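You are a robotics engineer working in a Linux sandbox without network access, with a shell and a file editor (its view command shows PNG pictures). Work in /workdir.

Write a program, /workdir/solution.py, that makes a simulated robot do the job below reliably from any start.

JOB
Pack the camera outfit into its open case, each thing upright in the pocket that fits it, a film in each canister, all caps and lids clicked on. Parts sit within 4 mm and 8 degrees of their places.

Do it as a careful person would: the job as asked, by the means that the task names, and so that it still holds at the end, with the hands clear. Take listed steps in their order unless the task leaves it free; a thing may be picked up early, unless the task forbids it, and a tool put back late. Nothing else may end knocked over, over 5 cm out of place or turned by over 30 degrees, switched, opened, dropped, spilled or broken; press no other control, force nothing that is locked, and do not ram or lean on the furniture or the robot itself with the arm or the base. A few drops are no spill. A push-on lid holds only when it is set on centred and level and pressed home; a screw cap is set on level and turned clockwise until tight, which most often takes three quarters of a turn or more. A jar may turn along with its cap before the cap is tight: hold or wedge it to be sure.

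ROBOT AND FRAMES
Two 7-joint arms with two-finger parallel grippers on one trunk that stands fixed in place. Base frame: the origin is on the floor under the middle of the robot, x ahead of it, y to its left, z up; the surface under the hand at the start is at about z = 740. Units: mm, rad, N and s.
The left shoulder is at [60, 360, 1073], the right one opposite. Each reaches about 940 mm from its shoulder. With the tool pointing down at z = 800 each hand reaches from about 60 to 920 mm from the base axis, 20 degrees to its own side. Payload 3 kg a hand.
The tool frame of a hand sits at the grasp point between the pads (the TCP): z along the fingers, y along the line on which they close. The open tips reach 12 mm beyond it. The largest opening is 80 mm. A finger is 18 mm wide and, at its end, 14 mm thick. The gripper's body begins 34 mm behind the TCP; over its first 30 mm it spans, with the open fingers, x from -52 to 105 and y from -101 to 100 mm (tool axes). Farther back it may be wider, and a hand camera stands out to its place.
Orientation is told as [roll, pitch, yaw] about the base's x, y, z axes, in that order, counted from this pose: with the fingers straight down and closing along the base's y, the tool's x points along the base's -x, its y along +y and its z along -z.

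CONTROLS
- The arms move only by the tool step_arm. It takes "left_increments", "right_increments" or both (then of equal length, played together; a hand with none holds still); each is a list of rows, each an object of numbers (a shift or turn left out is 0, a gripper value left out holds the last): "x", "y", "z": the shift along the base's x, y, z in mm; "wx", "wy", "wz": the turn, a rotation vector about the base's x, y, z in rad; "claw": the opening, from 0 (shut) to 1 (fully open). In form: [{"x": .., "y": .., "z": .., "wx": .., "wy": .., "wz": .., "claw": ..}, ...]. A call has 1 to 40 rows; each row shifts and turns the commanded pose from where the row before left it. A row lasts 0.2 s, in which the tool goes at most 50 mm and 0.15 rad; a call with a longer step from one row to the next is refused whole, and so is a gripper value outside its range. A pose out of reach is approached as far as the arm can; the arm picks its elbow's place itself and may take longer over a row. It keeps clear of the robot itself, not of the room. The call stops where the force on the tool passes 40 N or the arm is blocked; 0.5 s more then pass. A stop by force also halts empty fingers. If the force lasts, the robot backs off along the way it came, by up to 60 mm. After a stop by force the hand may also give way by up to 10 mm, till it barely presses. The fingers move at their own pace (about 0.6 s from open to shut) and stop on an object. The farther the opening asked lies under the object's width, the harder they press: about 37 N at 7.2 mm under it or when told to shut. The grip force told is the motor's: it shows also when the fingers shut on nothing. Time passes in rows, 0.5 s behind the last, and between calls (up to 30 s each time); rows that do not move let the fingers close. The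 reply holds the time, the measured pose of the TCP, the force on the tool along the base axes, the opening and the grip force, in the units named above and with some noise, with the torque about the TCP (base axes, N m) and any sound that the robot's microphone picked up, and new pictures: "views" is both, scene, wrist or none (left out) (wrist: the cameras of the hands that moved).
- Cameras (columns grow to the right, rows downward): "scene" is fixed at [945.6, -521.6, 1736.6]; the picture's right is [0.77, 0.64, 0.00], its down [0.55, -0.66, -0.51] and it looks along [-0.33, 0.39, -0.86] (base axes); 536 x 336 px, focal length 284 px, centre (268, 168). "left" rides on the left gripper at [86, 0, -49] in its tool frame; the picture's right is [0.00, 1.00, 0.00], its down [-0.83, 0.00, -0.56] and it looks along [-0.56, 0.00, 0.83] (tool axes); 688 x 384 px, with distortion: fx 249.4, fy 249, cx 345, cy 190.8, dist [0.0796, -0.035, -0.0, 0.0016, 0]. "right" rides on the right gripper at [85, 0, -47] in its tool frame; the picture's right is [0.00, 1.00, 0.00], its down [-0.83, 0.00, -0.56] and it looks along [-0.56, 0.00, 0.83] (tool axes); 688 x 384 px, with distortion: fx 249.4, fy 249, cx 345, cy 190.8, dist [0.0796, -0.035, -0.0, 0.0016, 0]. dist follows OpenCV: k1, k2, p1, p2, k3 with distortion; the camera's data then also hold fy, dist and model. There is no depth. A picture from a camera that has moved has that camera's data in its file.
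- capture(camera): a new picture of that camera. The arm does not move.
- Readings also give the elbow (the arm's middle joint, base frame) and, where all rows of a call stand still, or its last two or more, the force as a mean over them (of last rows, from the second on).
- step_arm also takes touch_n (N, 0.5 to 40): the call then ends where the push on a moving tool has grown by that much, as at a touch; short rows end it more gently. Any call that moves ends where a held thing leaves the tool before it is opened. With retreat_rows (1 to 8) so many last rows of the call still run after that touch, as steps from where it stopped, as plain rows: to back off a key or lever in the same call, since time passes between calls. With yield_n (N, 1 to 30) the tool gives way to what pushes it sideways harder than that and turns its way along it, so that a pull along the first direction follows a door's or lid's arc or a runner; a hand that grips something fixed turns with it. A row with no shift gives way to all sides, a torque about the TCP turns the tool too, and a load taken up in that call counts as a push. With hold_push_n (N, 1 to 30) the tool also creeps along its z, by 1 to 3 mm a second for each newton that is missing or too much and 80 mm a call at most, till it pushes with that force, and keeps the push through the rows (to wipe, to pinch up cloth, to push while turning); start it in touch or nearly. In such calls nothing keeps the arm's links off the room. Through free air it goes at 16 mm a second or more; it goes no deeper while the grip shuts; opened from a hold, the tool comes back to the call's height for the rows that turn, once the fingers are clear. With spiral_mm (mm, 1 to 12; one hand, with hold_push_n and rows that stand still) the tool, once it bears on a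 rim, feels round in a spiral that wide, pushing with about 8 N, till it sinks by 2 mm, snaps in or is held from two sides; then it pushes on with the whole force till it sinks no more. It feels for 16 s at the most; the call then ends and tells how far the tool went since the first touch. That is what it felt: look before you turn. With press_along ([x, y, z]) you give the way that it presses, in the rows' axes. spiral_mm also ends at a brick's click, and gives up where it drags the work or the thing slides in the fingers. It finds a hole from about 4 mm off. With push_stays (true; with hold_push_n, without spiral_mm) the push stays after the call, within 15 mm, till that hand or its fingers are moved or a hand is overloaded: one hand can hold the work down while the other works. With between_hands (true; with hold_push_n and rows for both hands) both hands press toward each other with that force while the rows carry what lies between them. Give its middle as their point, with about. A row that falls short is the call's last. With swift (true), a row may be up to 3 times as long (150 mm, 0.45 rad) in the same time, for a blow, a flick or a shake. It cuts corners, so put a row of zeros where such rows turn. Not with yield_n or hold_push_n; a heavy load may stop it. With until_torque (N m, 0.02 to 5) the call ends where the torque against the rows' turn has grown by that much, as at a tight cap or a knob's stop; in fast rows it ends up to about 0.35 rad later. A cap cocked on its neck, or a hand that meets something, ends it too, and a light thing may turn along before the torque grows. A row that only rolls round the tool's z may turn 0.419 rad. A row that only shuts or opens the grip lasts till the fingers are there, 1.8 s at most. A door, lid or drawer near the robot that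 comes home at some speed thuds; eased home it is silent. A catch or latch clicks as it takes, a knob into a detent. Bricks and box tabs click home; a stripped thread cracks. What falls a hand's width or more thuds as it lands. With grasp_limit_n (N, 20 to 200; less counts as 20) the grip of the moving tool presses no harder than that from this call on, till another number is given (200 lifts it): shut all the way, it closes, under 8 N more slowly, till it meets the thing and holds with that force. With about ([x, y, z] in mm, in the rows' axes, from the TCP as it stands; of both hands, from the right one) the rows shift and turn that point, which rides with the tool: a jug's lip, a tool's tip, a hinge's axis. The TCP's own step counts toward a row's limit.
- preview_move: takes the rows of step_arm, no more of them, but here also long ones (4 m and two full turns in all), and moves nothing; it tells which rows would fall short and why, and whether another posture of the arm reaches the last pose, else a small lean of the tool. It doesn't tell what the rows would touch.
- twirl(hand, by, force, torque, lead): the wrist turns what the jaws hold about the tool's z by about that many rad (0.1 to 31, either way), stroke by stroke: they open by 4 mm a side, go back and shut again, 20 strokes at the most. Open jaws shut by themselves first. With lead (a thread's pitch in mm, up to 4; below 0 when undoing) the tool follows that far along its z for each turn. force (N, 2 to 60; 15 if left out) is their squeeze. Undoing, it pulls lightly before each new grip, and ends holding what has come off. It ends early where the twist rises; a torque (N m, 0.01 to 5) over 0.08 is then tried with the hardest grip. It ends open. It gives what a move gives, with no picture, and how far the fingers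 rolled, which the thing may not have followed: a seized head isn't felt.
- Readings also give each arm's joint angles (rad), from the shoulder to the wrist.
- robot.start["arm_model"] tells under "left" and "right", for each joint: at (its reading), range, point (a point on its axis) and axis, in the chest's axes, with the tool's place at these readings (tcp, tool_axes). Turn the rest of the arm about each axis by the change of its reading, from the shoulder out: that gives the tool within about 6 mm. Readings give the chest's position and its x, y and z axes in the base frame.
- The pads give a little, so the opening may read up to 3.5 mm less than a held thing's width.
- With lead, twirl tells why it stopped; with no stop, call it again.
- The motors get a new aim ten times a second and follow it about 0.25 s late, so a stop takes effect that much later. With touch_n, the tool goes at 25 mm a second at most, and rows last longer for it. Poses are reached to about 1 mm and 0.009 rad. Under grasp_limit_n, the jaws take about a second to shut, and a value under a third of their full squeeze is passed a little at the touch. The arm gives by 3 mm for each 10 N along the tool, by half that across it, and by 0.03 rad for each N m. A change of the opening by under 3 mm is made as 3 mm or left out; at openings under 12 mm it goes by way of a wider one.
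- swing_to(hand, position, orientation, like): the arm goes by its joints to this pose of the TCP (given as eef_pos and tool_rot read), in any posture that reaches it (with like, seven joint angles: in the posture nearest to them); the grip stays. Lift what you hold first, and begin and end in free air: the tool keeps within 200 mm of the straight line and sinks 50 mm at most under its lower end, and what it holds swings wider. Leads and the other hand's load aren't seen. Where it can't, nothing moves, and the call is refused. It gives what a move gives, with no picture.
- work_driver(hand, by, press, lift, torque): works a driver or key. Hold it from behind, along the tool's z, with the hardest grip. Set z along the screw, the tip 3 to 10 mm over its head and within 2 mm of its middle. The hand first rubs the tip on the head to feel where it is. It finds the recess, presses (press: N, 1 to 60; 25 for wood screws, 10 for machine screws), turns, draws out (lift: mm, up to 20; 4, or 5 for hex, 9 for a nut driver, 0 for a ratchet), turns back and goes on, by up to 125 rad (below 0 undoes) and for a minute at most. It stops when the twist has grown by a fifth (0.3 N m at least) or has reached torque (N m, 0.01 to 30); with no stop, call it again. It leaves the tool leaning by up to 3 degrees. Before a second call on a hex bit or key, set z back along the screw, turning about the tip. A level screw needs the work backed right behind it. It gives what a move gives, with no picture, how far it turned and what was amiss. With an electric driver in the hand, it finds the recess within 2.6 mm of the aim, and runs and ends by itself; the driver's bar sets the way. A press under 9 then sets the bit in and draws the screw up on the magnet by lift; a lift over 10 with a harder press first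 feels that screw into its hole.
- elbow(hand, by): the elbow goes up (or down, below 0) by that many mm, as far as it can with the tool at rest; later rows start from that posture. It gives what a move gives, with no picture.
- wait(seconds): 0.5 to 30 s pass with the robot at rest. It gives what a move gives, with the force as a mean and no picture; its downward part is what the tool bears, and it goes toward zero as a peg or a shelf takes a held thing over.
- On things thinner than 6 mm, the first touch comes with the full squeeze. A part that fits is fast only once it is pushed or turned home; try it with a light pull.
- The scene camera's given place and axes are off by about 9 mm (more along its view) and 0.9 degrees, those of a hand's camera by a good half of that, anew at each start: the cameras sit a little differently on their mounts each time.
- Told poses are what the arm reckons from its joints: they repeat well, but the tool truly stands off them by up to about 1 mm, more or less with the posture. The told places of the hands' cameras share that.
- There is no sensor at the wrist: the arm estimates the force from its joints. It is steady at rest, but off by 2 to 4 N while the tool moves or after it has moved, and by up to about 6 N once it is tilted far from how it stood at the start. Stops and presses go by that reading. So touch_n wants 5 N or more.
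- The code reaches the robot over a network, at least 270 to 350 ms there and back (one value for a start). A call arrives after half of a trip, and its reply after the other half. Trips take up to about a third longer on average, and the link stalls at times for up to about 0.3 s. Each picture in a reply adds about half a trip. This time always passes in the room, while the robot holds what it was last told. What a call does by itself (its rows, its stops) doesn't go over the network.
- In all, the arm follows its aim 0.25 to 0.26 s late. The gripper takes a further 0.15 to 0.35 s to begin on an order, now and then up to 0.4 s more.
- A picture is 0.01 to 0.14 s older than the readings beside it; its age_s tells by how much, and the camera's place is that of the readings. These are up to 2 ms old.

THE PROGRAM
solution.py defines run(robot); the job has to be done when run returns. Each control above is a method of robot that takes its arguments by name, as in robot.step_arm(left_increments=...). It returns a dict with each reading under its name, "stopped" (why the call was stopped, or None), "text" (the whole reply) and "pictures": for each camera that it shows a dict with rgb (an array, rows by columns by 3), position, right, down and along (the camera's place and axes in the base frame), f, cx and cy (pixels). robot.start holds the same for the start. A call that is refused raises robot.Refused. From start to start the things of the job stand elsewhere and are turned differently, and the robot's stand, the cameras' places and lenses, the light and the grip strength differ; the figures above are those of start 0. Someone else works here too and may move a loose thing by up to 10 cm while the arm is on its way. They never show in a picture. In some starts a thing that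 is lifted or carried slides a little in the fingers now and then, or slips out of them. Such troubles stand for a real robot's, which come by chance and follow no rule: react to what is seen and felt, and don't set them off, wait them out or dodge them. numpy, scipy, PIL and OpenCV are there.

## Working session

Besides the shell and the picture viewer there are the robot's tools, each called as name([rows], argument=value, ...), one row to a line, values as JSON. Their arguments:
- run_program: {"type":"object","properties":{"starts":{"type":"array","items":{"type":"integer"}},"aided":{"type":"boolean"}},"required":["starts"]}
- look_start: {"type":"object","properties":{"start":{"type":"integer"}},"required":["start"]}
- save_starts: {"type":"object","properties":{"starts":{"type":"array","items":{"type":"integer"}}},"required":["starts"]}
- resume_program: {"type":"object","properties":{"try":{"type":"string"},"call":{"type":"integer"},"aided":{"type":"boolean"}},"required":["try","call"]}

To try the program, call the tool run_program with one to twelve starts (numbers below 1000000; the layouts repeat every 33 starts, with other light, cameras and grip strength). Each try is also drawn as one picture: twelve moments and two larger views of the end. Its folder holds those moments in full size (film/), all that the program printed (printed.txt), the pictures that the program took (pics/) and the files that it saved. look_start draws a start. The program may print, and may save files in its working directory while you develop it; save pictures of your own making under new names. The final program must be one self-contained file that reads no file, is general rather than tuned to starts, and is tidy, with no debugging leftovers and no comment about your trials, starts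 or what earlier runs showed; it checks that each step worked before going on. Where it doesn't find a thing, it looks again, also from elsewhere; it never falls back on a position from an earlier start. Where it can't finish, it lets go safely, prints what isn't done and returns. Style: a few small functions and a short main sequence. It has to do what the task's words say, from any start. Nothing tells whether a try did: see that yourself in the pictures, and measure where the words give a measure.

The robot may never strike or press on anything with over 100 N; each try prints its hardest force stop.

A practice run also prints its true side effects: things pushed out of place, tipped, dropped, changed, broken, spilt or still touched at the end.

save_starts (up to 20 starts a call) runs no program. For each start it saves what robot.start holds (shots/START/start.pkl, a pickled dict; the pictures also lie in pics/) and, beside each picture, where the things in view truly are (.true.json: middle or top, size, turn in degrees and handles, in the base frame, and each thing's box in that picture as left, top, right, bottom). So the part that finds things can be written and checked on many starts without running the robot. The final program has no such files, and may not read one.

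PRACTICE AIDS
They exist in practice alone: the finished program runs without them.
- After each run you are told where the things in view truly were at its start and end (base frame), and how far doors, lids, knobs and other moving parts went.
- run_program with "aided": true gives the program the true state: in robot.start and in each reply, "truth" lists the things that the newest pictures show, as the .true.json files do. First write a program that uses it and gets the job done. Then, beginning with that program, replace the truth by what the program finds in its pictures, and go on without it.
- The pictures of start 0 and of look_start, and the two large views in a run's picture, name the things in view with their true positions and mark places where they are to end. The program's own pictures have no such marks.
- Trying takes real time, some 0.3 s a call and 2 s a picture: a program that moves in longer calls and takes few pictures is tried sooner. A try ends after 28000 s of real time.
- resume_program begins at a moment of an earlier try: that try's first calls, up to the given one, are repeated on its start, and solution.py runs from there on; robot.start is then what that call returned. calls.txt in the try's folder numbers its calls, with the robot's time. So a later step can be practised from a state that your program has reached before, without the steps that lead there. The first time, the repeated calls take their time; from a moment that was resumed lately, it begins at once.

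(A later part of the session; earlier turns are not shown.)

```bash
cd /workdir; cat src/d_plan.py src/e_grips.py src/f_arm.py src/g_world.py
```

```text
# ---------------------------------------------------------------- reach, clearance and paths

SIDES = {"left": 1, "right": -1}
HAND = np.vstack([beads(block, size) for block, size in [
    (box((-21, 21), (-102, 102), (35, 49)), 7), (box((-28, 28), (-103, 103), (44, 102)), 18),  # palm
    (box((-10, 10), (40, 98), (104, 127)), 10), (box((-38, 38), (-92, -30), (112, 160)), 24),  # cable and its socket
    (box((29, 53), (-17, 17), (47, 84)), 7), (box((-115, -73), (-21, 21), (46, 88)), 21),  # block and camera
    (box((-80, -30), (-9, 9), (70, 98)), 9), (drum(92, 100, 290), 46)]])  # stalk and last link


def hand_beads(side, opening, held=()):
    """The left hand is the mirror image of the right one."""
    return np.vstack([HAND * [1, -SIDES[side], 1, 1]] + [beads(b, 4.5) for b in fingers(opening)] + [beads(b, 8) for b in held])


def posture(side, poses):
    """With the elbow up: whether the arm reaches each pose, its last joint's angle, and beads for wrist and forearm."""
    shoulder, axes = np.array([60, 360 * SIDES[side], 1073]), axes_of(poses)
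    back, ahead = axes[..., 2], axes[..., 0]
    centre = poses[:, :3] + 207 * back
    inward = unit(shoulder - centre - back * ((shoulder - centre) * back).sum(1, keepdims=True))
    wrist = centre + 88 * inward
    span, home = np.linalg.norm(shoulder - wrist, axis=1), unit(shoulder - wrist)
    lateral = unit(np.cross(home, [0, 0, 1]))
    bend = np.arccos(np.clip((span ** 2 + 47620) / (785.6 * span), -1, 1))[:, None] + 0.21
    forearm = home * np.cos(bend) + np.cross(lateral, home) * np.sin(bend)
    flex = np.arctan2((forearm * inward).sum(1), (forearm * back).sum(1))
    heading = np.arctan2(-home[:, 1], -home[:, 0]) - poses[:, 5]
    twist = np.arctan2((np.cross(inward, ahead) * back).sum(1), -(inward * ahead).sum(1))
    twist = -SIDES[side] * (heading + wrap(twist - heading))
    reached = (span < 717.5) & (span > 280) & (flex > -0.35) & (twist > -3.5) & (twist < 2.2 - np.abs(poses[:, 4]))
    bulge = unit(np.cross(back, inward)) * SIDES[side]
    links = [np.c_[wrist + f * forearm + b * bulge, np.full(len(poses), r)]
             for f, b, r in ((0, 0, 68), (0, 70, 72), (70, 75, 55), (140, 70, 55), (210, 0, 72), (280, 0, 72))]
    return reached, twist, np.stack(links, 1)


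def clearance(side, poses, hand, blocks):
    """The least gap between the arm and the blocks at each pose; -inf where it is out of reach."""
    reached, _, links = posture(side, poses)
    gaps = np.full(len(poses), -np.inf)
    if reached.any():
        poses, links = poses[reached], links[reached]
        points = np.concatenate([hand[:, :3] @ axes_of(poses).transpose(0, 2, 1) + poses[:, None, :3], links[..., :3]], 1)
        radii = np.r_[hand[:, 3], links[0, :, 3]]
        low, high = (points - radii[:, None]).min((0, 1)), (points + radii[:, None]).max((0, 1))
        near = [b for b in blocks if (np.abs(b.centre - (low + high) / 2) < np.abs(b.axes) @ b.half + (high - low) / 2 + 20).all()]
        gaps[reached] = (distance(points, near) - radii).min(1).clip(None, 20)
    return gaps


def length(shift):
    """How far the hand's parts move in such a change of pose."""
    return np.linalg.norm(shift[..., :3], axis=-1) + 110 * np.linalg.norm(shift[..., 3:], axis=-1)


def route(side, start, goal, hand, blocks):
    """Waypoints of a short, low and clear path from start to goal, or None."""
    ends = [start, goal] + [p + pose_of(x, 0, z) for p in (start, goal) for x in (0, -50) for z in (20, 45, 75, 115, 170, 250)]
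    ends += [pose_of(480, 250 * SIDES[side], TABLE + 290, yaw=p[5]) for p in (start, goal)]
    ys = np.arange(min(start[1], goal[1]) - 140, max(start[1], goal[1]) + 180, 90)
    vias = [np.r_[x, y, z, p[3:]] for p in (start, goal) for x in range(420, 830, 100) for y in ys for z in TABLE + np.array([130, 190, 290])]
    nodes = np.array(ends + vias)
    least = np.minimum(clearance(side, nodes[:2], hand, blocks), 2) - 1

    def clear(poses):
        margin = (least + 0.2 * length(poses[:, None] - nodes[:2])).min(1).clip(None, 14)
        return clearance(side, poses, hand, blocks) > margin

    keep = np.r_[True, True, clear(nodes[2:])]
    count, nodes = keep[:len(ends)].sum(), nodes[keep]
    height = (nodes[:, 2] + nodes[:, 2, None]) / 2 - TABLE
    cost = length(nodes - nodes[:, None]) * (1 + height / 400) + 30
    cost[count:, count:] = 0
    passed = set()
    for _ in range(1500):
        before = dijkstra(cost, indices=1, return_predecessors=True)[1]
        if before[0] < 0:
            return None
        path = [0]
        while path[-1] != 1:
            path.append(before[path[-1]])
        for a, b in set(zip(path, path[1:])) - passed:
            if clear(np.linspace(nodes[a], nodes[b], int(length(nodes[a] - nodes[b]) / 10) + 3)[1:-1]).all():
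                passed.add((a, b))
            else:
                cost[a, b] = cost[b, a] = 0
        if passed.issuperset(zip(path, path[1:])):
            return nodes[path[1:]]
    return None


# ---------------------------------------------------------------- choosing grips

Grip = namedtuple("Grip", "side hold width")  # hold: the hand's pose in the frame of the thing
Stance = namedtuple("Stance", "gap pose opening")  # pose: the thing's, turned as the hand takes or leaves it
UPRIGHT, SLANTING = (0, 0.15, -0.15, 0.3, -0.3), (0.45, 0.6, 0.7, 0.8)
UP = pose_of(z=40)  # the straight way onto a thing or a seat
ROOMY, TIGHT = 6.0, 2.0


def faces(kind, tilt):
    """Where the jaws may shut on it, as (x, y, turn, width, depth). The camera is held over its mount or, slanting, beside its prism."""
    x, y, _ = kind.size
    if kind is CAMERA:
        return [(-28, 0, np.pi, y, x)] if tilt > 0.4 else [(8, -6, turn, 46, x) for turn in (0, np.pi)]
    if is_round(kind):
        return [(0, 0, 0, y, x)]
    if kind.upright:  # leaves its top free for the other hand
        return [(min(kind.upright.grips[-1] - 16 - x / 2, 0), 0, turn, y, x) for turn in (0, np.pi)]
    return [(0, 0, 0, y, x), (0, 0, np.pi / 2, x, y)]


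def grips(kind, tilts):
    """The ways to hold such a thing. A slanting hand grips deeper, if need be askew, and at its longest reach a little short."""
    for tilt, tips, side in itertools.product(tilts, kind.grips, SIDES):
        height = max(tips - 12 * (tilt > 0.4), 2.5) + 12 * np.cos(tilt) + 9 * abs(np.sin(tilt))
        short = 6 * (tilt > 0.75 and tips > 3)
        skews = (0, 0.25, -0.25, 0.5, -0.5) if tilt > 0.4 and not is_round(kind) else (0,)
        for (x, y, turn, width, depth), skew in itertools.product(faces(kind, tilt), skews):
            cos, sin, yaw = np.cos(skew), abs(np.sin(skew)), turn + skew
            span = min(width * cos + depth * sin, (width + 22 * sin) / cos)
            yield Grip(side, pose_of(x + short * np.cos(yaw), y + short * np.sin(yaw), height, tilt, yaw), span)


def stance(grip, thing, blocks, spares=(9,)):
    """The roomiest way of having this grip on the thing, or None."""
    period = 0.2 if is_round(thing.kind) else np.pi if thing.kind in (FLASH, METER) else 2 * np.pi
    poses = np.array([thing.pose + pose_of(yaw=turn) for turn in period * np.arange(-int(13 / period), 13 / period)])
    hands = np.c_[axes_of(poses) @ grip.hold[:3] + poses[:, :3], poses[:, 3:] + grip.hold[3:]]
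    reached, twist, _ = posture(grip.side, hands)
    if not reached.any():
        return None
    best = None
    for opening in np.minimum(np.add(spares, grip.width), 80):
        gaps = np.full(len(poses), ROOMY)
        for share in (0, 1, 0.5):
            left = gaps > TIGHT
            gaps[left] = np.minimum(gaps[left], clearance(grip.side, hands[left] + share * UP, hand_beads(grip.side, opening), blocks))
        choice = np.where(gaps > TIGHT, gaps - np.abs(twist + 0.5) / 4, -np.inf).argmax()
        if gaps[choice] > (best.gap + 1 if best else TIGHT):
            best = Stance(gaps[choice], poses[choice], opening)
    return best


def takes(thing, blocks):
    """Yields each (grip, stance) with which the thing can be picked up, however it then hangs."""
    for grip in grips(thing.kind, UPRIGHT + SLANTING):
        if take := stance(grip, thing, blocks + thing.blocks(), (16, 9)):
            yield grip, take


def merit(grip, take, put=None):
    """Prefers room round the hand, an upright hand, square jaws and the nearer arm."""
    slant = 12 * abs(grip.hold[4]) + 6 * abs(np.sin(2 * grip.hold[5]))
    return take.gap + (put or take).gap - slant + SIDES[grip.side] * take.pose[1] / 300 - grip.width / 50


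def can_carry(thing, grip, take, put, blocks):
    hand = hand_beads(grip.side, grip.width, placed(parts(thing.kind), inverse(grip.hold)))
    return route(grip.side, compose(take.pose, grip.hold) + UP, compose(put.pose, grip.hold) + UP, hand, blocks) is not None


# ---------------------------------------------------------------- the arms


class Arm:
    def __init__(self, robot, side):
        self.robot, self.side, self.mount, self.tint = robot, side, np.zeros(6), np.ones(3)
        self.kind, self.hold = None, None  # what it holds, and the hand's pose in that thing's frame
        self.aim, self.moves, self.clicked = pose_of(), 0, False
        self.rest = pose_of(490, 590 * SIDES[side], TABLE + 290)
        self.note(robot.start)
        self.clear = self.pose  # the last pose in free air, to which it retreats

    @property
    def held(self):
        return placed(parts(self.kind), inverse(self.hold)) if self.kind else []

    def beads(self):
        return hand_beads(self.side, self.width, self.held)

    def note(self, reply, disturbed=False):
        """Takes in a reply. The commanded pose is reckoned as a mean of the readings since it was last disturbed."""
        self.reply, self.width = reply, reply[f"{self.side}_width"]
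        self.pose = np.r_[reply[f"{self.side}_eef_pos"], reply[f"{self.side}_tool_rot"]]
        self.pose[5] = self.aim[5] + wrap(self.pose[5] - self.aim[5])
        self.moves = 1 if disturbed or reply["stopped"] or length(self.pose - self.aim) > 5 else self.moves + 1
        self.aim = self.aim + (self.pose - self.aim) / self.moves
        self.clicked |= "snap" in reply.get("text", "")
        if self.kind and ("left the tool" in reply["text"] or self.width < min(self.kind.size[:2]) - 12):
            name, self.kind, self.clear = self.kind.name, None, self.pose
            raise Setback(f"the {name} slipped out of the fingers")

    def rows(self, goal, count):
        poses, self.aim = np.linspace(self.aim, goal, count + 1), np.array(goal)
        turns = Rotation.from_matrix(axes_of(poses[1:]) @ axes_of(poses[:-1]).transpose(0, 2, 1)).as_rotvec()
        return [dict(zip(("x", "y", "z", "wx", "wy", "wz"), row)) for row in np.c_[np.diff(poses[:, :3], axis=0), turns].tolist()]

    def step(self, rows, **options):
        self.note(self.robot.step_arm(**{f"{self.side}_increments": rows}, **options), "hold_push_n" in options)

    def move(self, goal, pace=None, **options):
        """Goes straight to the pose, by pace mm a row; tells whether it got there."""
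        shift = goal - self.aim
        pace = pace or (20 if self.kind else 45)
        count = int(max(np.linalg.norm(shift[:3]) / pace, np.linalg.norm(shift[3:]) / (0.08 if self.kind else 0.14))) + 1
        for part in np.linspace(self.aim, goal, (count + 39) // 40 + 1)[1:]:
            self.step(self.rows(part, min(count, 40)), **options)
            if self.reply["stopped"]:
                return False
        return length(self.pose - goal) < 8

    def lower(self, height):
        """Goes straight down to that height or to a touch; tells whether it got there."""
        return self.move(self.aim + pose_of(z=height - self.aim[2]), pace=4, touch_n=7)

    def settle(self, goal):
        """Works off the small error that friction leaves in the hand's place and turn."""
        for _ in range(4):
            error = (goal - self.pose) * [1, 1, 0, 0.6, 0.6, 0.6]
            if length(error) > 0.65:
                self.move(self.aim + error - pose_of(z=0.5))

    def press(self, force, spiral=0):
        """Pushes down, feeling round in a spiral of that width if any."""
        self.step([{}] * 12, hold_push_n=force, press_along=[0, 0, -1], **({"spiral_mm": spiral} if spiral else {}))

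    def retreat(self):
        if not any(length(self.pose - self.clear) < 6 or self.move(self.clear, pace=10) for _ in range(3)):
            self.clear = self.pose
            raise Setback(f"the {self.side} hand did not come clear")

    def raise_elbow(self):
        """Paths are planned with the elbow up, from where it strays over time."""
        shoulder = [60, 360 * SIDES[self.side], 1073]
        lateral = unit(np.cross(to_base(self.pose, np.array([0, 0, 207])) - shoulder, [0, 0, 1]))
        if abs(np.subtract(self.reply[f"{self.side}_elbow"], shoulder) @ lateral) > 70:
            self.note(self.robot.elbow(hand=self.side, by=200))

    def reach(self, pose):
        """Goes straight to a pose in free air."""
        if not self.move(pose):
            raise Setback(f"the {self.side} hand did not get to {pose[:3].round()}")
        self.clear = pose

    def travel(self, goal, blocks):
        path = route(self.side, self.aim, goal, self.beads(), blocks)
        if path is None:
            raise Setback(f"the {self.side} hand has no way to {goal[:3].round()}")
        for pose in path:
            if length(pose - self.aim) > 120:
                self.raise_elbow()
            self.reach(pose)

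    def jaws(self, opening):
        self.step([{"claw": opening / 80}])

    def nearby(self, pose, heights, hand, blocks):
        """The first roomy pose, if any, at these heights above the given one or a little nearer to the robot."""
        poses = np.array([pose + pose_of(x, 0, z) for z in heights for x in (0, -45)])
        return poses[clearance(self.side, poses, hand, blocks) > 8][:1]

    def spread(self, opening, blocks):
        """Sets the jaws, having first moved to where nothing lies between or beside them."""
        half = max(self.width, opening) / 2 + 14
        for pose in self.nearby(self.aim, (0, 15, 30, 60), hand_beads(self.side, opening, [box((-9, 9), (-half, half), (-12, 7))]), blocks):
            if length(pose - self.aim) > 1:
                self.travel(pose, blocks)
        self.jaws(opening)

    def look(self):
        return View(self.robot.capture(camera=self.side)["pictures"][self.side], self)

    def tour(self, poses, blocks):
        """Pictures from those of the poses that are in reach and clear."""
        views = []
        for pose in poses:
            if clearance(self.side, pose[None], self.beads(), blocks) > 8:
                self.travel(pose, blocks)
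                views.append(self.look())
        return views

    def park(self, blocks):
        if length(self.pose - self.rest) > 10:
            self.travel(self.rest, blocks)

    def unwind(self, blocks, limit=1.3):
        """Work near the robot can wind the shoulder or the wrist round to its stop; at rest they swing back."""
        angles = np.abs(self.reply[f"{self.side}_joint angles"])
        if max(angles[2], angles[4] - 0.5) > limit:
            self.park(blocks)
            self.note(self.robot.swing_to(hand=self.side, position=self.rest[:3].tolist(), orientation=[0, 0, 0], like=[0, 0, 0, 2.3, 0, 1, 0]))


# ---------------------------------------------------------------- what is where

GROUND = box((100, 1200), (-800, 800), (TABLE - 45, TABLE - 5))
UNSEEN = box((150, 1200), (-800, 800), (TABLE, TABLE + 100))  # the room that things not yet found may take up
SURVEY = [(470, 150, 0.2, 0), (470, 450, 0.2, 0), (690, 480, 0.3, 0), (690, 230, 0.3, 0), (750, 480, 0.3, -1.6),
          (900, 500, 0.6, -3.0), (900, 220, 0.6, -3.3), (860, 30, 0.6, -3.5), (560, 350, 0.3, -3.1)]  # x, y, pitch, yaw; left hand


class World:
    def __init__(self, robot):
        self.robot, self.arms = robot, {side: Arm(robot, side) for side in SIDES}
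        self.case, self.home, self.mat = None, None, np.zeros((0, 3))
        self.loose, self.packed, self.todo = [], [], list(seats())

    def missing(self):
        return list((Counter(seat.kind for seat in self.todo) - Counter(thing.sort for thing in self.loose)).elements())

    def fixed(self, shift=0.0):
        return [GROUND] + placed(CASE_PARTS + blocks_of(self.packed), self.case + shift)

    def blocks(self, without=None):
        return self.fixed() + blocks_of(thing for thing in self.loose if thing is not without)

    def use(self, side):
        """This side's arm, with the other one out of its way."""
        for arm in self.arms.values():
            if arm.side != side:
                arm.park(self.blocks())
        if not self.arms[side].kind:
            self.arms[side].unwind(self.blocks())
        return self.arms[side]


def find_case(world):
    """The rough pose of the case, from the first pictures or else from other places."""
    arms = world.arms.values()
    score, world.case = spot_case([View(world.robot.start["pictures"][arm.side], arm) for arm in arms], POCKETS)
    for arm, y in itertools.product(arms, (200, 400)):
        if score < 0.45:
            score, world.case = spot_case(arm.tour([pose_of(560, y * SIDES[arm.side], TABLE + 330)], [UNSEEN]), POCKETS)
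    if score < 0.45:
        raise Setback("the case was not found")


def calibrate(world, side):
    """Finds the hand camera's true mount and the case's exact pose from pictures of the pockets."""
    arm, s = world.use(side), SIDES[side]
    stands = [(-20, 0, 220, 0, 0), (-30, 50, 145, 0.45, 0), (-30, -50, 145, 0.45, 0), (-60, 0, 160, -0.3, 0),
              (-30, 0, 160, 0, s), (-30, 0, 160, 0, -1.1 * s), (-30, 0, 160, 0.3, -2 * s)]
    views = [view.mask([]) for view in arm.tour([world.case + pose_of(*stand) for stand in stands], world.fixed() + [UNSEEN])]
    rough = spot_case(views[:1], POCKETS)[1]
    world.case, agree, visible = fit_edges(rough, [0, 1, 2, 5], pocket_outlines(views, POCKETS), [14, 12, 9, 7, 5, 4, 3, 2], [arm.mount])
    if agree < 0.6 * visible:
        arm.mount[:] = 0
        raise Setback(f"the {side} camera could not be calibrated")
    arm.tint[:] = foam_tint(views[0], world.case)
    return views


def track_case(world, views, hidden=()):
    """Measures the case anew by its empty pockets."""
    empty = [p for p in POCKETS if any(seat.kind is p[0] and tuple(seat.pose[:2]) == p[1:3] for seat in world.todo)]
    views = [view.mask(placed(CASE_PARTS[2:6] + blocks_of(world.packed), world.case) + placed(hidden, view.tool)) for view in views]
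    for radii, doubt in (([7, 5, 3, 2], 5.0), ([30, 22, 15, 10, 7, 5, 3, 2], 30.0)):
        case, agree, visible = fit_edges(world.case, [0, 1, 2, 5], pocket_outlines(views, empty), radii, doubt=doubt)
        say("track", (case - world.case).round(3), agree, visible)  # DEV
        if agree >= 0.5 * visible:
            world.case = case
            return
    raise Setback("the case is not where it was")


def survey(world, side):
    poses = [pose_of(x, y * SIDES[side], TABLE + 285, pitch, yaw * SIDES[side]) for x, y, pitch, yaw in SURVEY]
    return world.use(side).tour(poses, world.fixed() + [UNSEEN])


def take_stock(world, views, least):
    """Forgets the things that have left their places and looks for all that are missing."""
    views = [view.mask(placed(CASE_BULK + blocks_of(world.packed), world.case)) for view in views]
    world.loose = [thing for thing in world.loose if not vanished(views, thing)]
    grid, marked, on_mat = footprints(views, TABLE)
    marked &= distance(grid + [0, 0, 6], blocks_of(world.loose)) > 5
    world.mat = max(world.mat, grid[::8, ::8][ndimage.binary_erosion(on_mat, iterations=25)[::8, ::8]], key=len)
    kinds = {*world.missing(), *(kind for kind in FALLEN if kind.upright in world.missing() and world.home is not None)}
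    found = [(score, thing) for score, thing in guesses(views, kinds, grid, marked) if score > least]
    world.loose += pick_out(found, world.missing(), world.loose)
    say("stock", [(t.kind.name, t.pose[:2].round().tolist()) for t in world.loose], "missing", [k.name for k in world.missing()])  # DEV


def search(world):
    """Looks for missing things, first with the hand that worked last."""
    views = []
    for side, least in zip(sorted(SIDES, key=lambda side: -world.arms[side].reply["time_s"]), (0.55, FOUND)):
        if world.missing():
            views += survey(world, side)
            take_stock(world, views, least)
```

```bash
cd /workdir; cat src/h_handle.py src/i_job.py; cat dev.sh build.sh dev_head.py dev_run.py
```

```text
# ---------------------------------------------------------------- picking up and setting down


def sight(world, arm):
    return arm.look().mask(placed(CASE_BULK, world.case))


def check_hold(world, arm):
    """Measures how the held thing sits in the fingers."""
    view, pose = sight(world, arm), compose(arm.pose, inverse(arm.hold))
    held, share = measure([view], Thing(arm.kind, pose), [5, 3, 2])
    say("held", (compose(inverse(held.pose), arm.pose) - arm.hold).round(3), round(share, 2))  # DEV
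    for slip in (0, 12, 24):
        lower, better = measure([view], Thing(arm.kind, pose - pose_of(z=slip)), [5, 3, 2], (0, 1, 2))
        if lower.pose[2] < pose[2] - 5 and better > max(share + 0.1, 0.5):
            arm.hold[:3] = compose(inverse(lower.pose), arm.pose)[:3]
            raise Setback(f"the {arm.kind.name} slid in the fingers")
    if share > 0.35:
        arm.hold[:2] = compose(inverse(held.pose), arm.pose)[:2]


def pick_up(world, thing, grip, take):
    """Measures the thing from just above, grips it and lifts it."""
    arm = world.use(grip.side)
    arm.spread(take.opening, world.blocks())
    arm.travel(compose(take.pose, grip.hold) + UP, world.blocks())
    mark("hover", thing)  # DEV
    seen, share = remeasure(sight(world, arm), thing)
    say("seen", (seen.pose - thing.pose).round(3), round(share, 2))  # DEV
    world.loose.remove(thing)
    if share < FOUND or length(seen.pose - thing.pose) > 14:
        world.loose += [] if share < FOUND else [seen]
        raise Setback(f"the {thing.kind.name} is not where it was")
    goal = compose(take.pose + seen.pose - thing.pose, grip.hold)
    arm.reach(goal + UP)
    if not arm.lower(goal[2]) and arm.pose[2] > goal[2] + 2.5:
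        raise Setback(f"the hand met something on its way to the {thing.kind.name}")
    arm.jaws(0)
    if not min(thing.kind.size[:2]) - 4 < arm.width < grip.width + 2:
        raise Setback(f"the fingers missed the {thing.kind.name}")
    arm.kind, arm.hold = thing.kind, grip.hold + pose_of(z=arm.pose[2] - goal[2])
    arm.retreat()
    mark("lifted", thing)  # DEV
    check_hold(world, arm)
    return arm


def let_go(arm, opening):
    arm.kind = None
    arm.jaws(opening)
    arm.retreat()


def come_clear(world):
    """Takes both hands back into free air, whatever the step before has left them in."""
    for arm in world.arms.values():
        if not arm.kind and length(arm.pose - arm.clear) > 6:
            arm.jaws(min(arm.width + 9, 80))
        arm.retreat()


def set_down(world, arm, put):
    """Stands the held thing on the mat, by touch, and measures where it stands."""
    thing, goal = Thing(arm.kind, put.pose), compose(put.pose, arm.hold)
    world.use(arm.side).travel(goal + UP, world.blocks())
    arm.lower(goal[2] - 12)
    let_go(arm, put.opening)
    mark("set", thing)  # DEV
    seen, share = remeasure(sight(world, arm), thing)
    say("stands", (seen.pose - thing.pose).round(3), round(share, 2))  # DEV
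    if share < FOUND:
        raise Setback(f"the {thing.kind.name} does not stand where it was put")
    world.loose.append(seen)


def seat_views(world, arm, entry):
    """Pictures of the case from beside the seat and from right above it."""
    views = arm.tour(arm.nearby(entry, (45, 25, 10), arm.beads(), world.blocks()), world.blocks())
    arm.travel(entry, world.blocks())
    return views + [arm.look()]


def find_base(world, views, hidden):
    """The true place of the canister or lens that was packed last."""
    base = next(seat for seat in world.packed[::-1] if seat.kind is CANISTER or seat.kind in LENSES)
    others = placed(blocks_of(seat for seat in world.packed if any(seat.pose[:2] != base.pose[:2])), world.case)
    views = [view.mask(others + placed(hidden, view.tool)) for view in views]
    expected = compose(world.case, base.pose)
    pose, agree, visible = fit_edges(expected, [0, 1], top_outlines(views, base.kind), [6, 4, 2], doubt=3.0)
    say("base", (pose - expected).round(2), agree, visible)  # DEV
    if agree < 0.4 * visible:
        raise Setback(f"the packed {base.kind.name} is not where it was")
    return pose - expected


def insert(world, arm, seat, put):
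    """Lowers the held thing into its seat, feeling for it if need be, and presses a lid or cap till it clicks."""
    place, clicks = compose(inverse(world.case), put.pose), seat.kind in CAPS or seat.kind is LID
    mark("seat", seat)  # DEV
    views = seat_views(world, arm, compose(put.pose, arm.hold) + UP)
    if clicks or seat.kind is FILM:
        goal = compose(put.pose + find_base(world, views, arm.held), arm.hold)
    else:
        track_case(world, views, arm.held)
        goal = compose(compose(world.case, place), arm.hold)
    arm.clear, arm.clicked = goal + UP, False
    arm.move(goal + pose_of(z=14 if clicks else 37), pace=8)
    arm.settle(goal)
    say("settled", (arm.pose - goal).round(3))  # DEV
    arm.lower(goal[2] - 3)
    say("lowered", (arm.pose - goal).round(3))  # DEV
    if clicks:
        for spiral in (0, 3):
            if not arm.clicked:
                arm.press(30, spiral)
    elif arm.pose[2] > goal[2] + 3:
        arm.press(10, 5)
    done = arm.clicked if clicks else arm.pose[2] < goal[2] + 3
    say("seated", done, (arm.pose - goal).round(3))  # DEV
    if not done:
        if clicks and arm.pose[2] > goal[2] + 1.5:  # it bears on its closed side
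            arm.kind = upturned(seat.kind)
        raise Setback(f"the {seat.kind.name} did not go home")
    let_go(arm, put.opening)
    mark("after", seat); arm.look()  # DEV
    world.todo.remove(seat)
    world.packed.append(seat)


# ---------------------------------------------------------------- making room

WALL = pose_of(0, 173.6, 56)  # where the left hand pinches the case's wall, with the jaws WALL_OPENING apart on the way there
WALL_OPENING = 20
LIGHTEN = pose_of(z=4)  # takes some of the case's weight
HIDDEN = 4.0


def gap_between(thing, blocks):
    balls = np.vstack([beads(block, 8) for block in thing.blocks()])
    return (distance(balls[:, :3], blocks) - balls[:, 3]).min()


def free_spots(world, thing, grip, wanted, reserved):
    """Yields, the nearest first, stances that leave the thing in the open, where a wanted grip can take it up again."""
    blocks, spots = world.blocks(thing), world.mat[np.linalg.norm(world.mat - thing.pose[:3], axis=1).argsort()]
    others = placed(CASE_BULK, world.case) + blocks_of(t for t in world.loose if t is not thing) + list(reserved)
    spans = {side: np.hypot(spots[:, 0] - 60, spots[:, 1] - 360 * s) for side, s in SIDES.items()}
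    spots = spots[(spans[grip.side] < 760 + 120 * abs(grip.hold[4])) & (np.min([spans[g.side] for g in wanted], 0) < 750)
                  & (spots[:, 0] > 330) & (distance(spots + [0, 0, 10], others) > min(thing.kind.size[:2]) / 2 + 42)]
    for spot, turn in itertools.product(spots[:120], [0] if is_round(thing.kind) else [0, 0.6, -0.6, 1.2, -1.2, 2, -2, 3]):
        aside = Thing(thing.kind, pose_of(*spot, yaw=thing.pose[5] + turn))
        if gap_between(aside, others) > 40 and (put := stance(grip, aside, blocks, (16,))) and put.gap == ROOMY:
            nudged = [Thing(aside.kind, aside.pose + pose_of(yaw=yaw)) for yaw in (-0.12, 0.12)]
            if any(all((take := stance(g, t, blocks, (16,))) and take.gap == ROOMY for t in nudged) for g in wanted):
                yield put


def move_aside(world, thing, wanted=(), reserved=(), patience=2):
    """Stands the thing on a free spot, and before it the neighbours that keep the hand from it."""
    wanted = wanted or list(grips(thing.kind, [0]))
    for grip, take in sorted(takes(thing, world.blocks(thing)), key=lambda way: -merit(*way))[:5]:
        for put in itertools.islice(free_spots(world, thing, grip, wanted, reserved), 5):
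            if can_carry(thing, grip, take, put, world.blocks(thing)):
                say("ASIDE", thing.kind.name, thing.pose[:2].round(), put.pose[:2].round(), grip.side, grip.hold[4], round(take.gap, 1))  # DEV
                return set_down(world, pick_up(world, thing, grip, take), put)
    crowds = [in_the_way(world, [(grip.side, compose(take.pose, grip.hold) + UP * [[0], [0.5], [1]], take.opening)], [], thing)
              for grip, take in takes(thing, world.fixed())]
    if not patience or not any(crowds):
        raise Setback(f"found no way to move the {thing.kind.name}")
    for other in min(filter(None, crowds), key=len):
        if other in world.loose:
            move_aside(world, other, (), [*reserved, *placed([drum(200, 0, 100)], thing.pose)], patience - 1)
    return move_aside(world, thing, wanted, reserved, patience - 1)


def in_the_way(world, hands, blocks, but=None):
    """The loose things that would be too near these blocks or the hands, each given as (side, poses, opening)."""
    def hit(thing):
        return (gap_between(thing, blocks) < min(12, gap_between(thing, placed(CASE_BULK, world.case)) - 0.5)
                or any(clearance(side, poses, hand_beads(side, opening), thing.blocks()).min() < 4 for side, poses, opening in hands))
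    return [thing for thing in world.loose if thing is not but and hit(thing)]


def wall_hold(side, case):
    return compose(case, WALL * [1, SIDES[side], 1, 1, 1, 1])


def trouble(thing, blocks):
    """How awkward the blocks make it to take the thing: 0 for not at all, up to 2, and HIDDEN where there is no way."""
    return next((1.2 * abs(grip.hold[4]) + (ROOMY - take.gap) / 4 for grip, take in takes(thing, blocks)), HIDDEN)


def sweep(world, legs):
    """What sliding the case along the legs takes: the hands' poses and the room that the case sweeps."""
    shifts = np.vstack([np.linspace(0, legs[0], 5), np.linspace(legs[0], sum(legs), 5)])
    hands = [(side, wall_hold(side, world.case) + np.vstack([shifts, UP, sum(legs) + UP]), WALL_OPENING) for side in SIDES]
    room = [block for shift in shifts for block in placed(CASE_BULK, world.case + shift)]
    return hands, room


def plan_slide(world, stuck):
    """The legs of the slide that frees most of these things with least clearing."""
    options = []
    for x, y in itertools.product((-60, -100, -140, -180), (0, 70, -70, 140, -140, 210, -210)):
        legs = [pose_of(x), pose_of(y=y)]
        hands, room = sweep(world, legs)
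        crowd = in_the_way(world, hands, room)
        if all(posture(side, poses)[0].all() for side, poses, _ in hands) and not set(crowd) & set(stuck):
            troubles = [trouble(thing, world.fixed(sum(legs))) for thing in stuck]
            if min(troubles) < HIDDEN:
                options.append((sum(troubles) + 0.7 * len(crowd) + (abs(y) - x / 2) / 250, legs))
    if not options:
        raise Setback("found no way to the things behind the lid")
    return min(options, key=lambda option: option[0])[1]


def slide(world, legs):
    """Pinches both side walls of the case and slides it along the legs."""
    arms = list(world.arms.values())
    for arm in sorted(arms, key=lambda arm: -arm.reply["time_s"]):
        arm.unwind(world.blocks())
        arm.spread(WALL_OPENING, world.blocks())
        arm.travel(wall_hold(arm.side, world.case) + UP, world.blocks())
    mark("slide", None)  # DEV
    track_case(world, [arm.look() for arm in arms])
    for arm in arms:
        arm.reach(wall_hold(arm.side, world.case) + UP)
        if not arm.lower(arm.clear[2] - UP[2]):
            raise Setback("the fingers met something beside the case's wall")
        arm.jaws(0)
    for leg in [LIGHTEN, *(leg for leg in legs if length(leg) > 6), -LIGHTEN]:
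        count = int(length(leg) / 4) + 1
        for _ in range(calls := count // 40 + 1):
            before = arms[0].pose
            reply = world.robot.step_arm(**{f"{arm.side}_increments": arm.rows(arm.aim + leg / calls, count // calls) for arm in arms})
            moved = pose_of(*(np.subtract(reply["left_eef_pos"], before[:3]))[:2])
            world.case = world.case + moved
            for arm in arms:
                arm.note(reply)
                arm.clear = arm.clear + moved
            if reply["stopped"]:
                raise Setback("the case did not slide")
    for arm in arms:
        let_go(arm, WALL_OPENING)
    track_case(world, [arm.look() for arm in arms])


def make_room(world):
    """Slides the case off any things behind its lid, stands them in the open and slides it back; tells whether it had to."""
    x, y = (world.home - world.case)[:2]
    away = np.hypot(x, y) > 25
    stuck = [thing for thing in world.loose if trouble(thing, world.fixed(pose_of(x, y))) == HIDDEN]
    if not (away or stuck):
        return False
    legs = [pose_of(y=y), pose_of(x)] if away else plan_slide(world, stuck)
    say("SLIDE", [t.kind.name for t in stuck], sum(legs)[:2])  # DEV
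    hands, room = sweep(world, legs)
    freed = sorted((thing for thing in stuck if trouble(thing, world.fixed()) < HIDDEN), key=lambda thing: thing.pose[0])
    for thing in freed + in_the_way(world, hands, room):
        if thing in world.loose:
            move_aside(world, thing, (), room + placed([box((-130, 260), (-210, 210), (0, 100))], world.home))
    slide(world, legs)
    return True


# ---------------------------------------------------------------- standing up what has fallen


def meet(giver, taker):
    """The hands meet in front of the robot, and the empty one takes the fallen thing by its top."""
    fallen, kind, s = giver.kind, giver.kind.upright, SIDES[giver.side]
    grip = [grip for grip in grips(kind, [0]) if grip.width == fallen.size[1]][-1]
    if fallen in FALLEN:
        top, given, taken = [1, 0, 0], [0, -1, -2 * s], [0, -1, 2 * s]  # turns in eighths
    else:
        top, given, taken = [0, 0, -1], [-2 * s, 1, 0], [2 * s, -1, 0]
    taker.jaws(grip.width + 16)
    giver.reach(compose(np.r_[500, 0, TABLE + 250, np.multiply(given, np.pi / 4)], giver.hold))
    held = Thing(fallen, compose(giver.pose, inverse(giver.hold)))
    spot = np.multiply(top, grip.hold[2] - kind.size[2] / 2) + [0, 0, fallen.size[2] / 2]
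    goal = np.r_[to_base(held.pose, spot), np.multiply(taken, np.pi / 4)]
    taker.reach(compose(goal, 2 * UP))
    mark("meet", held); say("pale", fallen in FALLEN and [paleness(arm.look().mask([]), held) for arm in (giver, taker)])  # DEV
    if fallen in FALLEN and sum(paleness(arm.look().mask([]), held) for arm in (giver, taker)) < -0.25:
        giver.hold = compose(pose_of(yaw=np.pi), giver.hold)
        raise Setback(f"the {fallen.name} lay the other way round")
    if not taker.move(goal, pace=5, touch_n=10):
        raise Setback(f"the {taker.side} hand met something on its way to the {fallen.name}")
    taker.jaws(0)
    if not grip.width - 11 < taker.width < grip.width + 2:
        raise Setback(f"the {taker.side} hand missed the {fallen.name}")
    taker.kind, taker.hold, giver.clear = kind, grip.hold.copy(), compose(giver.pose, 2 * UP)
    let_go(giver, grip.width + 16)


def hand_over(world, giver):
    """The meeting of the hands, begun and ended at their places of rest."""
    taker = next(arm for arm in world.arms.values() if arm is not giver)
    for arm in (giver, taker):
        arm.unwind(world.blocks(), 0)
    try:
        meet(giver, taker)
    finally:
        come_clear(world)
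        for arm in (taker, giver):
            arm.reach(arm.rest)
            arm.unwind(world.blocks())


def stand_up(world, thing):
    """Picks the thing up with its top away from the hand's camera, and hands it over."""
    wanted = [grip for grip in grips(thing.kind, (0, -0.15, -0.3)) if grip.hold[5] == 0]
    ways = [(grip, take) for grip in wanted if (take := stance(grip, thing, world.blocks(), (16, 9)))]
    if ways:
        say("RIGHT", thing.kind.name, thing.pose.round(2))  # DEV
        hand_over(world, pick_up(world, thing, *max(ways, key=lambda way: merit(*way))))
    else:
        move_aside(world, thing, wanted)


# ---------------------------------------------------------------- the job


def fill(world, seat):
    """Packs a thing into the seat or, where no one grip serves at both ends, stands it where one does."""
    goal = Thing(seat.kind, compose(world.case, seat.pose))
    puts = [(grip, put) for grip in grips(seat.kind, UPRIGHT) if (put := stance(grip, goal, world.blocks()))]
    things = [thing for thing in world.loose if thing.kind is seat.kind]
    if not (puts and things):
        raise Setback(f"found no {'way to seat the ' * bool(things)}{seat.kind.name}")
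    ways = [(thing, grip, take, put) for thing in things for grip, put in puts if (take := stance(grip, thing, world.blocks(), (16, 9)))]
    for thing, grip, take, put in sorted(ways, key=lambda way: -merit(*way[1:])):
        if can_carry(thing, grip, take, put, world.blocks(thing)):
            say("PACK", thing.kind.name, thing.pose[:2].round(), grip.side, grip.hold[2:].round(2), round(take.gap, 1), round(put.gap, 1))  # DEV
            return insert(world, pick_up(world, thing, grip, take), seat, put)
    best = max(merit(grip, put) for grip, put in puts)
    thing = max(things, key=lambda thing: max((merit(*way) for way in takes(thing, world.blocks(thing))), default=-99))
    return move_aside(world, thing, [grip for grip, put in puts if merit(grip, put) > best - 1.5])


def free_hands(world):
    """Brings both hands clear and empty."""
    come_clear(world)
    for arm in world.arms.values():
        if arm.kind:
            thing, grip = Thing(arm.kind, compose(arm.pose, inverse(arm.hold))), Grip(arm.side, arm.hold, arm.width)
            spots = free_spots(world, thing, grip, list(grips(arm.kind, [0])), [])
            if not (put := next(spots, None)):
                raise Setback(f"found no spot for the {arm.kind.name}")
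            set_down(world, arm, put)


def work(world):
    """Does what is due next; tells whether all is done."""
    free_hands(world)
    if world.home is None:
        find_case(world)
        take_stock(world, [view for side in SIDES for view in calibrate(world, side) + survey(world, side)], FOUND)
        world.home = world.case
    search(world)
    fallen = [thing for thing in world.loose if thing.kind.upright]
    if make_room(world):
        return False
    if fallen:
        stand_up(world, fallen[0])
    elif world.todo:
        fill(world, world.todo[0])
    return not world.todo and length(world.case - world.home) < 25


def withdraw(world):
    free_hands(world)
    for arm in world.arms.values():
        arm.park(world.blocks())
    return True


def persist(step, world, rounds, patience):
    """Repeats the step till it is done, or has failed that often with nothing packed in between."""
    setbacks = Counter()
    for _ in range(rounds):
        try:
            if step(world):
                return
        except (Setback, world.robot.Refused) as setback:
            print("setback:", setback)
            say("SETBACK", setback)  # DEV
            setbacks[len(world.todo)] += 1
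            if setbacks[len(world.todo)] >= patience:
                return


def run(robot):
    world = World(robot)
    persist(work, world, 80, 8)
    persist(withdraw, world, 4, 4)
    print("not packed: " + ", ".join(seat.kind.name for seat in world.todo) if world.todo else "all packed")
sh build.sh; cat sol.py dev_head.py dev_run.py > solution.py
cat src/[a-z]_*.py > sol.py


# ================================================================ practice wrapper
import pickle, time, traceback, resource
LOG = []
_out = open("trace.txt", "w")
_log = open("log.pkl", "wb")


def say(*a):
    print(*a, file=_out, flush=True)


def keep(d):
    d = dict(d, pictures={k: dict(p, rgb=cv2.imencode(".jpg", p["rgb"], [cv2.IMWRITE_JPEG_QUALITY, 96, cv2.IMWRITE_JPEG_SAMPLING_FACTOR, cv2.IMWRITE_JPEG_SAMPLING_FACTOR_444])[1]) for k, p in d["pictures"].items()})
    pickle.dump(d, _log); _log.flush(); LOG.append(0)


class Spy:
    def __init__(self, robot):
        self.r, self.start, self.Refused, self.last, self.n = robot, robot.start, robot.Refused, robot.start, 0
        keep(dict(robot.start, tag="start", hand="left"))
        self.tag, self.extra = "", {}

    def __getattr__(self, name):
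        def call(**k):
            if self.n > 1300: raise SystemError('too many calls')
            d = getattr(self.r, name)(**k); self.n += 1
            if name == "capture":
                if WORLD and WORLD[0].case is not None and not self.tag: mark("look", None)
                keep({**self.last, **d, "tag": self.tag, "hand": k["camera"], "n": self.n, "extra": self.extra}); say(self.n, "capture", k["camera"], "log", len(LOG) - 1, self.tag)
                if not self.tag.startswith(("seat", "slide")): self.tag = ""
            elif "time_s" in d:
                self.last = d
                for h in ("left", "right"):
                    if h + "_increments" in k or k.get("hand") == h:
                        rows = k.get(h + "_increments", [{}]); opt = {a: b for a, b in k.items() if "incre" not in a}
                        if name == "swing_to": opt = "SWING"
                        extra = [l for l in d["text"].split("\n") if not l.startswith(("time_s", "left", "right", "chest", "stopped"))]
                        say(self.n, d["time_s"], h[0], len(rows), opt or "", "claw" if "claw" in rows[0] else "", d[h + "_eef_pos"], d[h + "_tool_rot"], "F", d[h + "_wrist_force"], "w", d[h + "_width"], "q", np.round(d[h + "_joint angles"], 2).tolist(), "elb", np.round(d[h + "_elbow"]).tolist(), (d["stopped"] or "")[:110], extra or "")
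            return d
        return call


_run = run


def mark(tag, thing):
    SPY.tag = tag + ":" + (thing.kind.name if thing else "")
    w = WORLD[0]
    SPY.extra = dict(case=w.case.copy(), thing=thing and (thing.kind.name, thing.pose.copy()), mounts={s: a.mount.copy() for s, a in w.arms.items()}, tints={s: a.tint.copy() for s, a in w.arms.items()},
                     holds={s: (a.kind.name, a.hold.copy()) for s, a in w.arms.items() if a.kind}, packed=len(w.packed),
                     loose=[(t.kind.name, t.pose.copy()) for t in w.loose])


WORLD = []
_init = World.__init__


def _new(self, robot):
    _init(self, robot); WORLD.append(self)


World.__init__ = _new


def run(robot):
    global SPY
    np.set_printoptions(suppress=True, linewidth=200)
    SPY = Spy(robot); t = time.time()
    try:
        _run(SPY)
    except Exception:
        say(traceback.format_exc()); print(traceback.format_exc()[-400:])
    say("real", time.time() - t, "cpu", time.process_time(), "MB", resource.getrusage(0).ru_maxrss // 1000)
```

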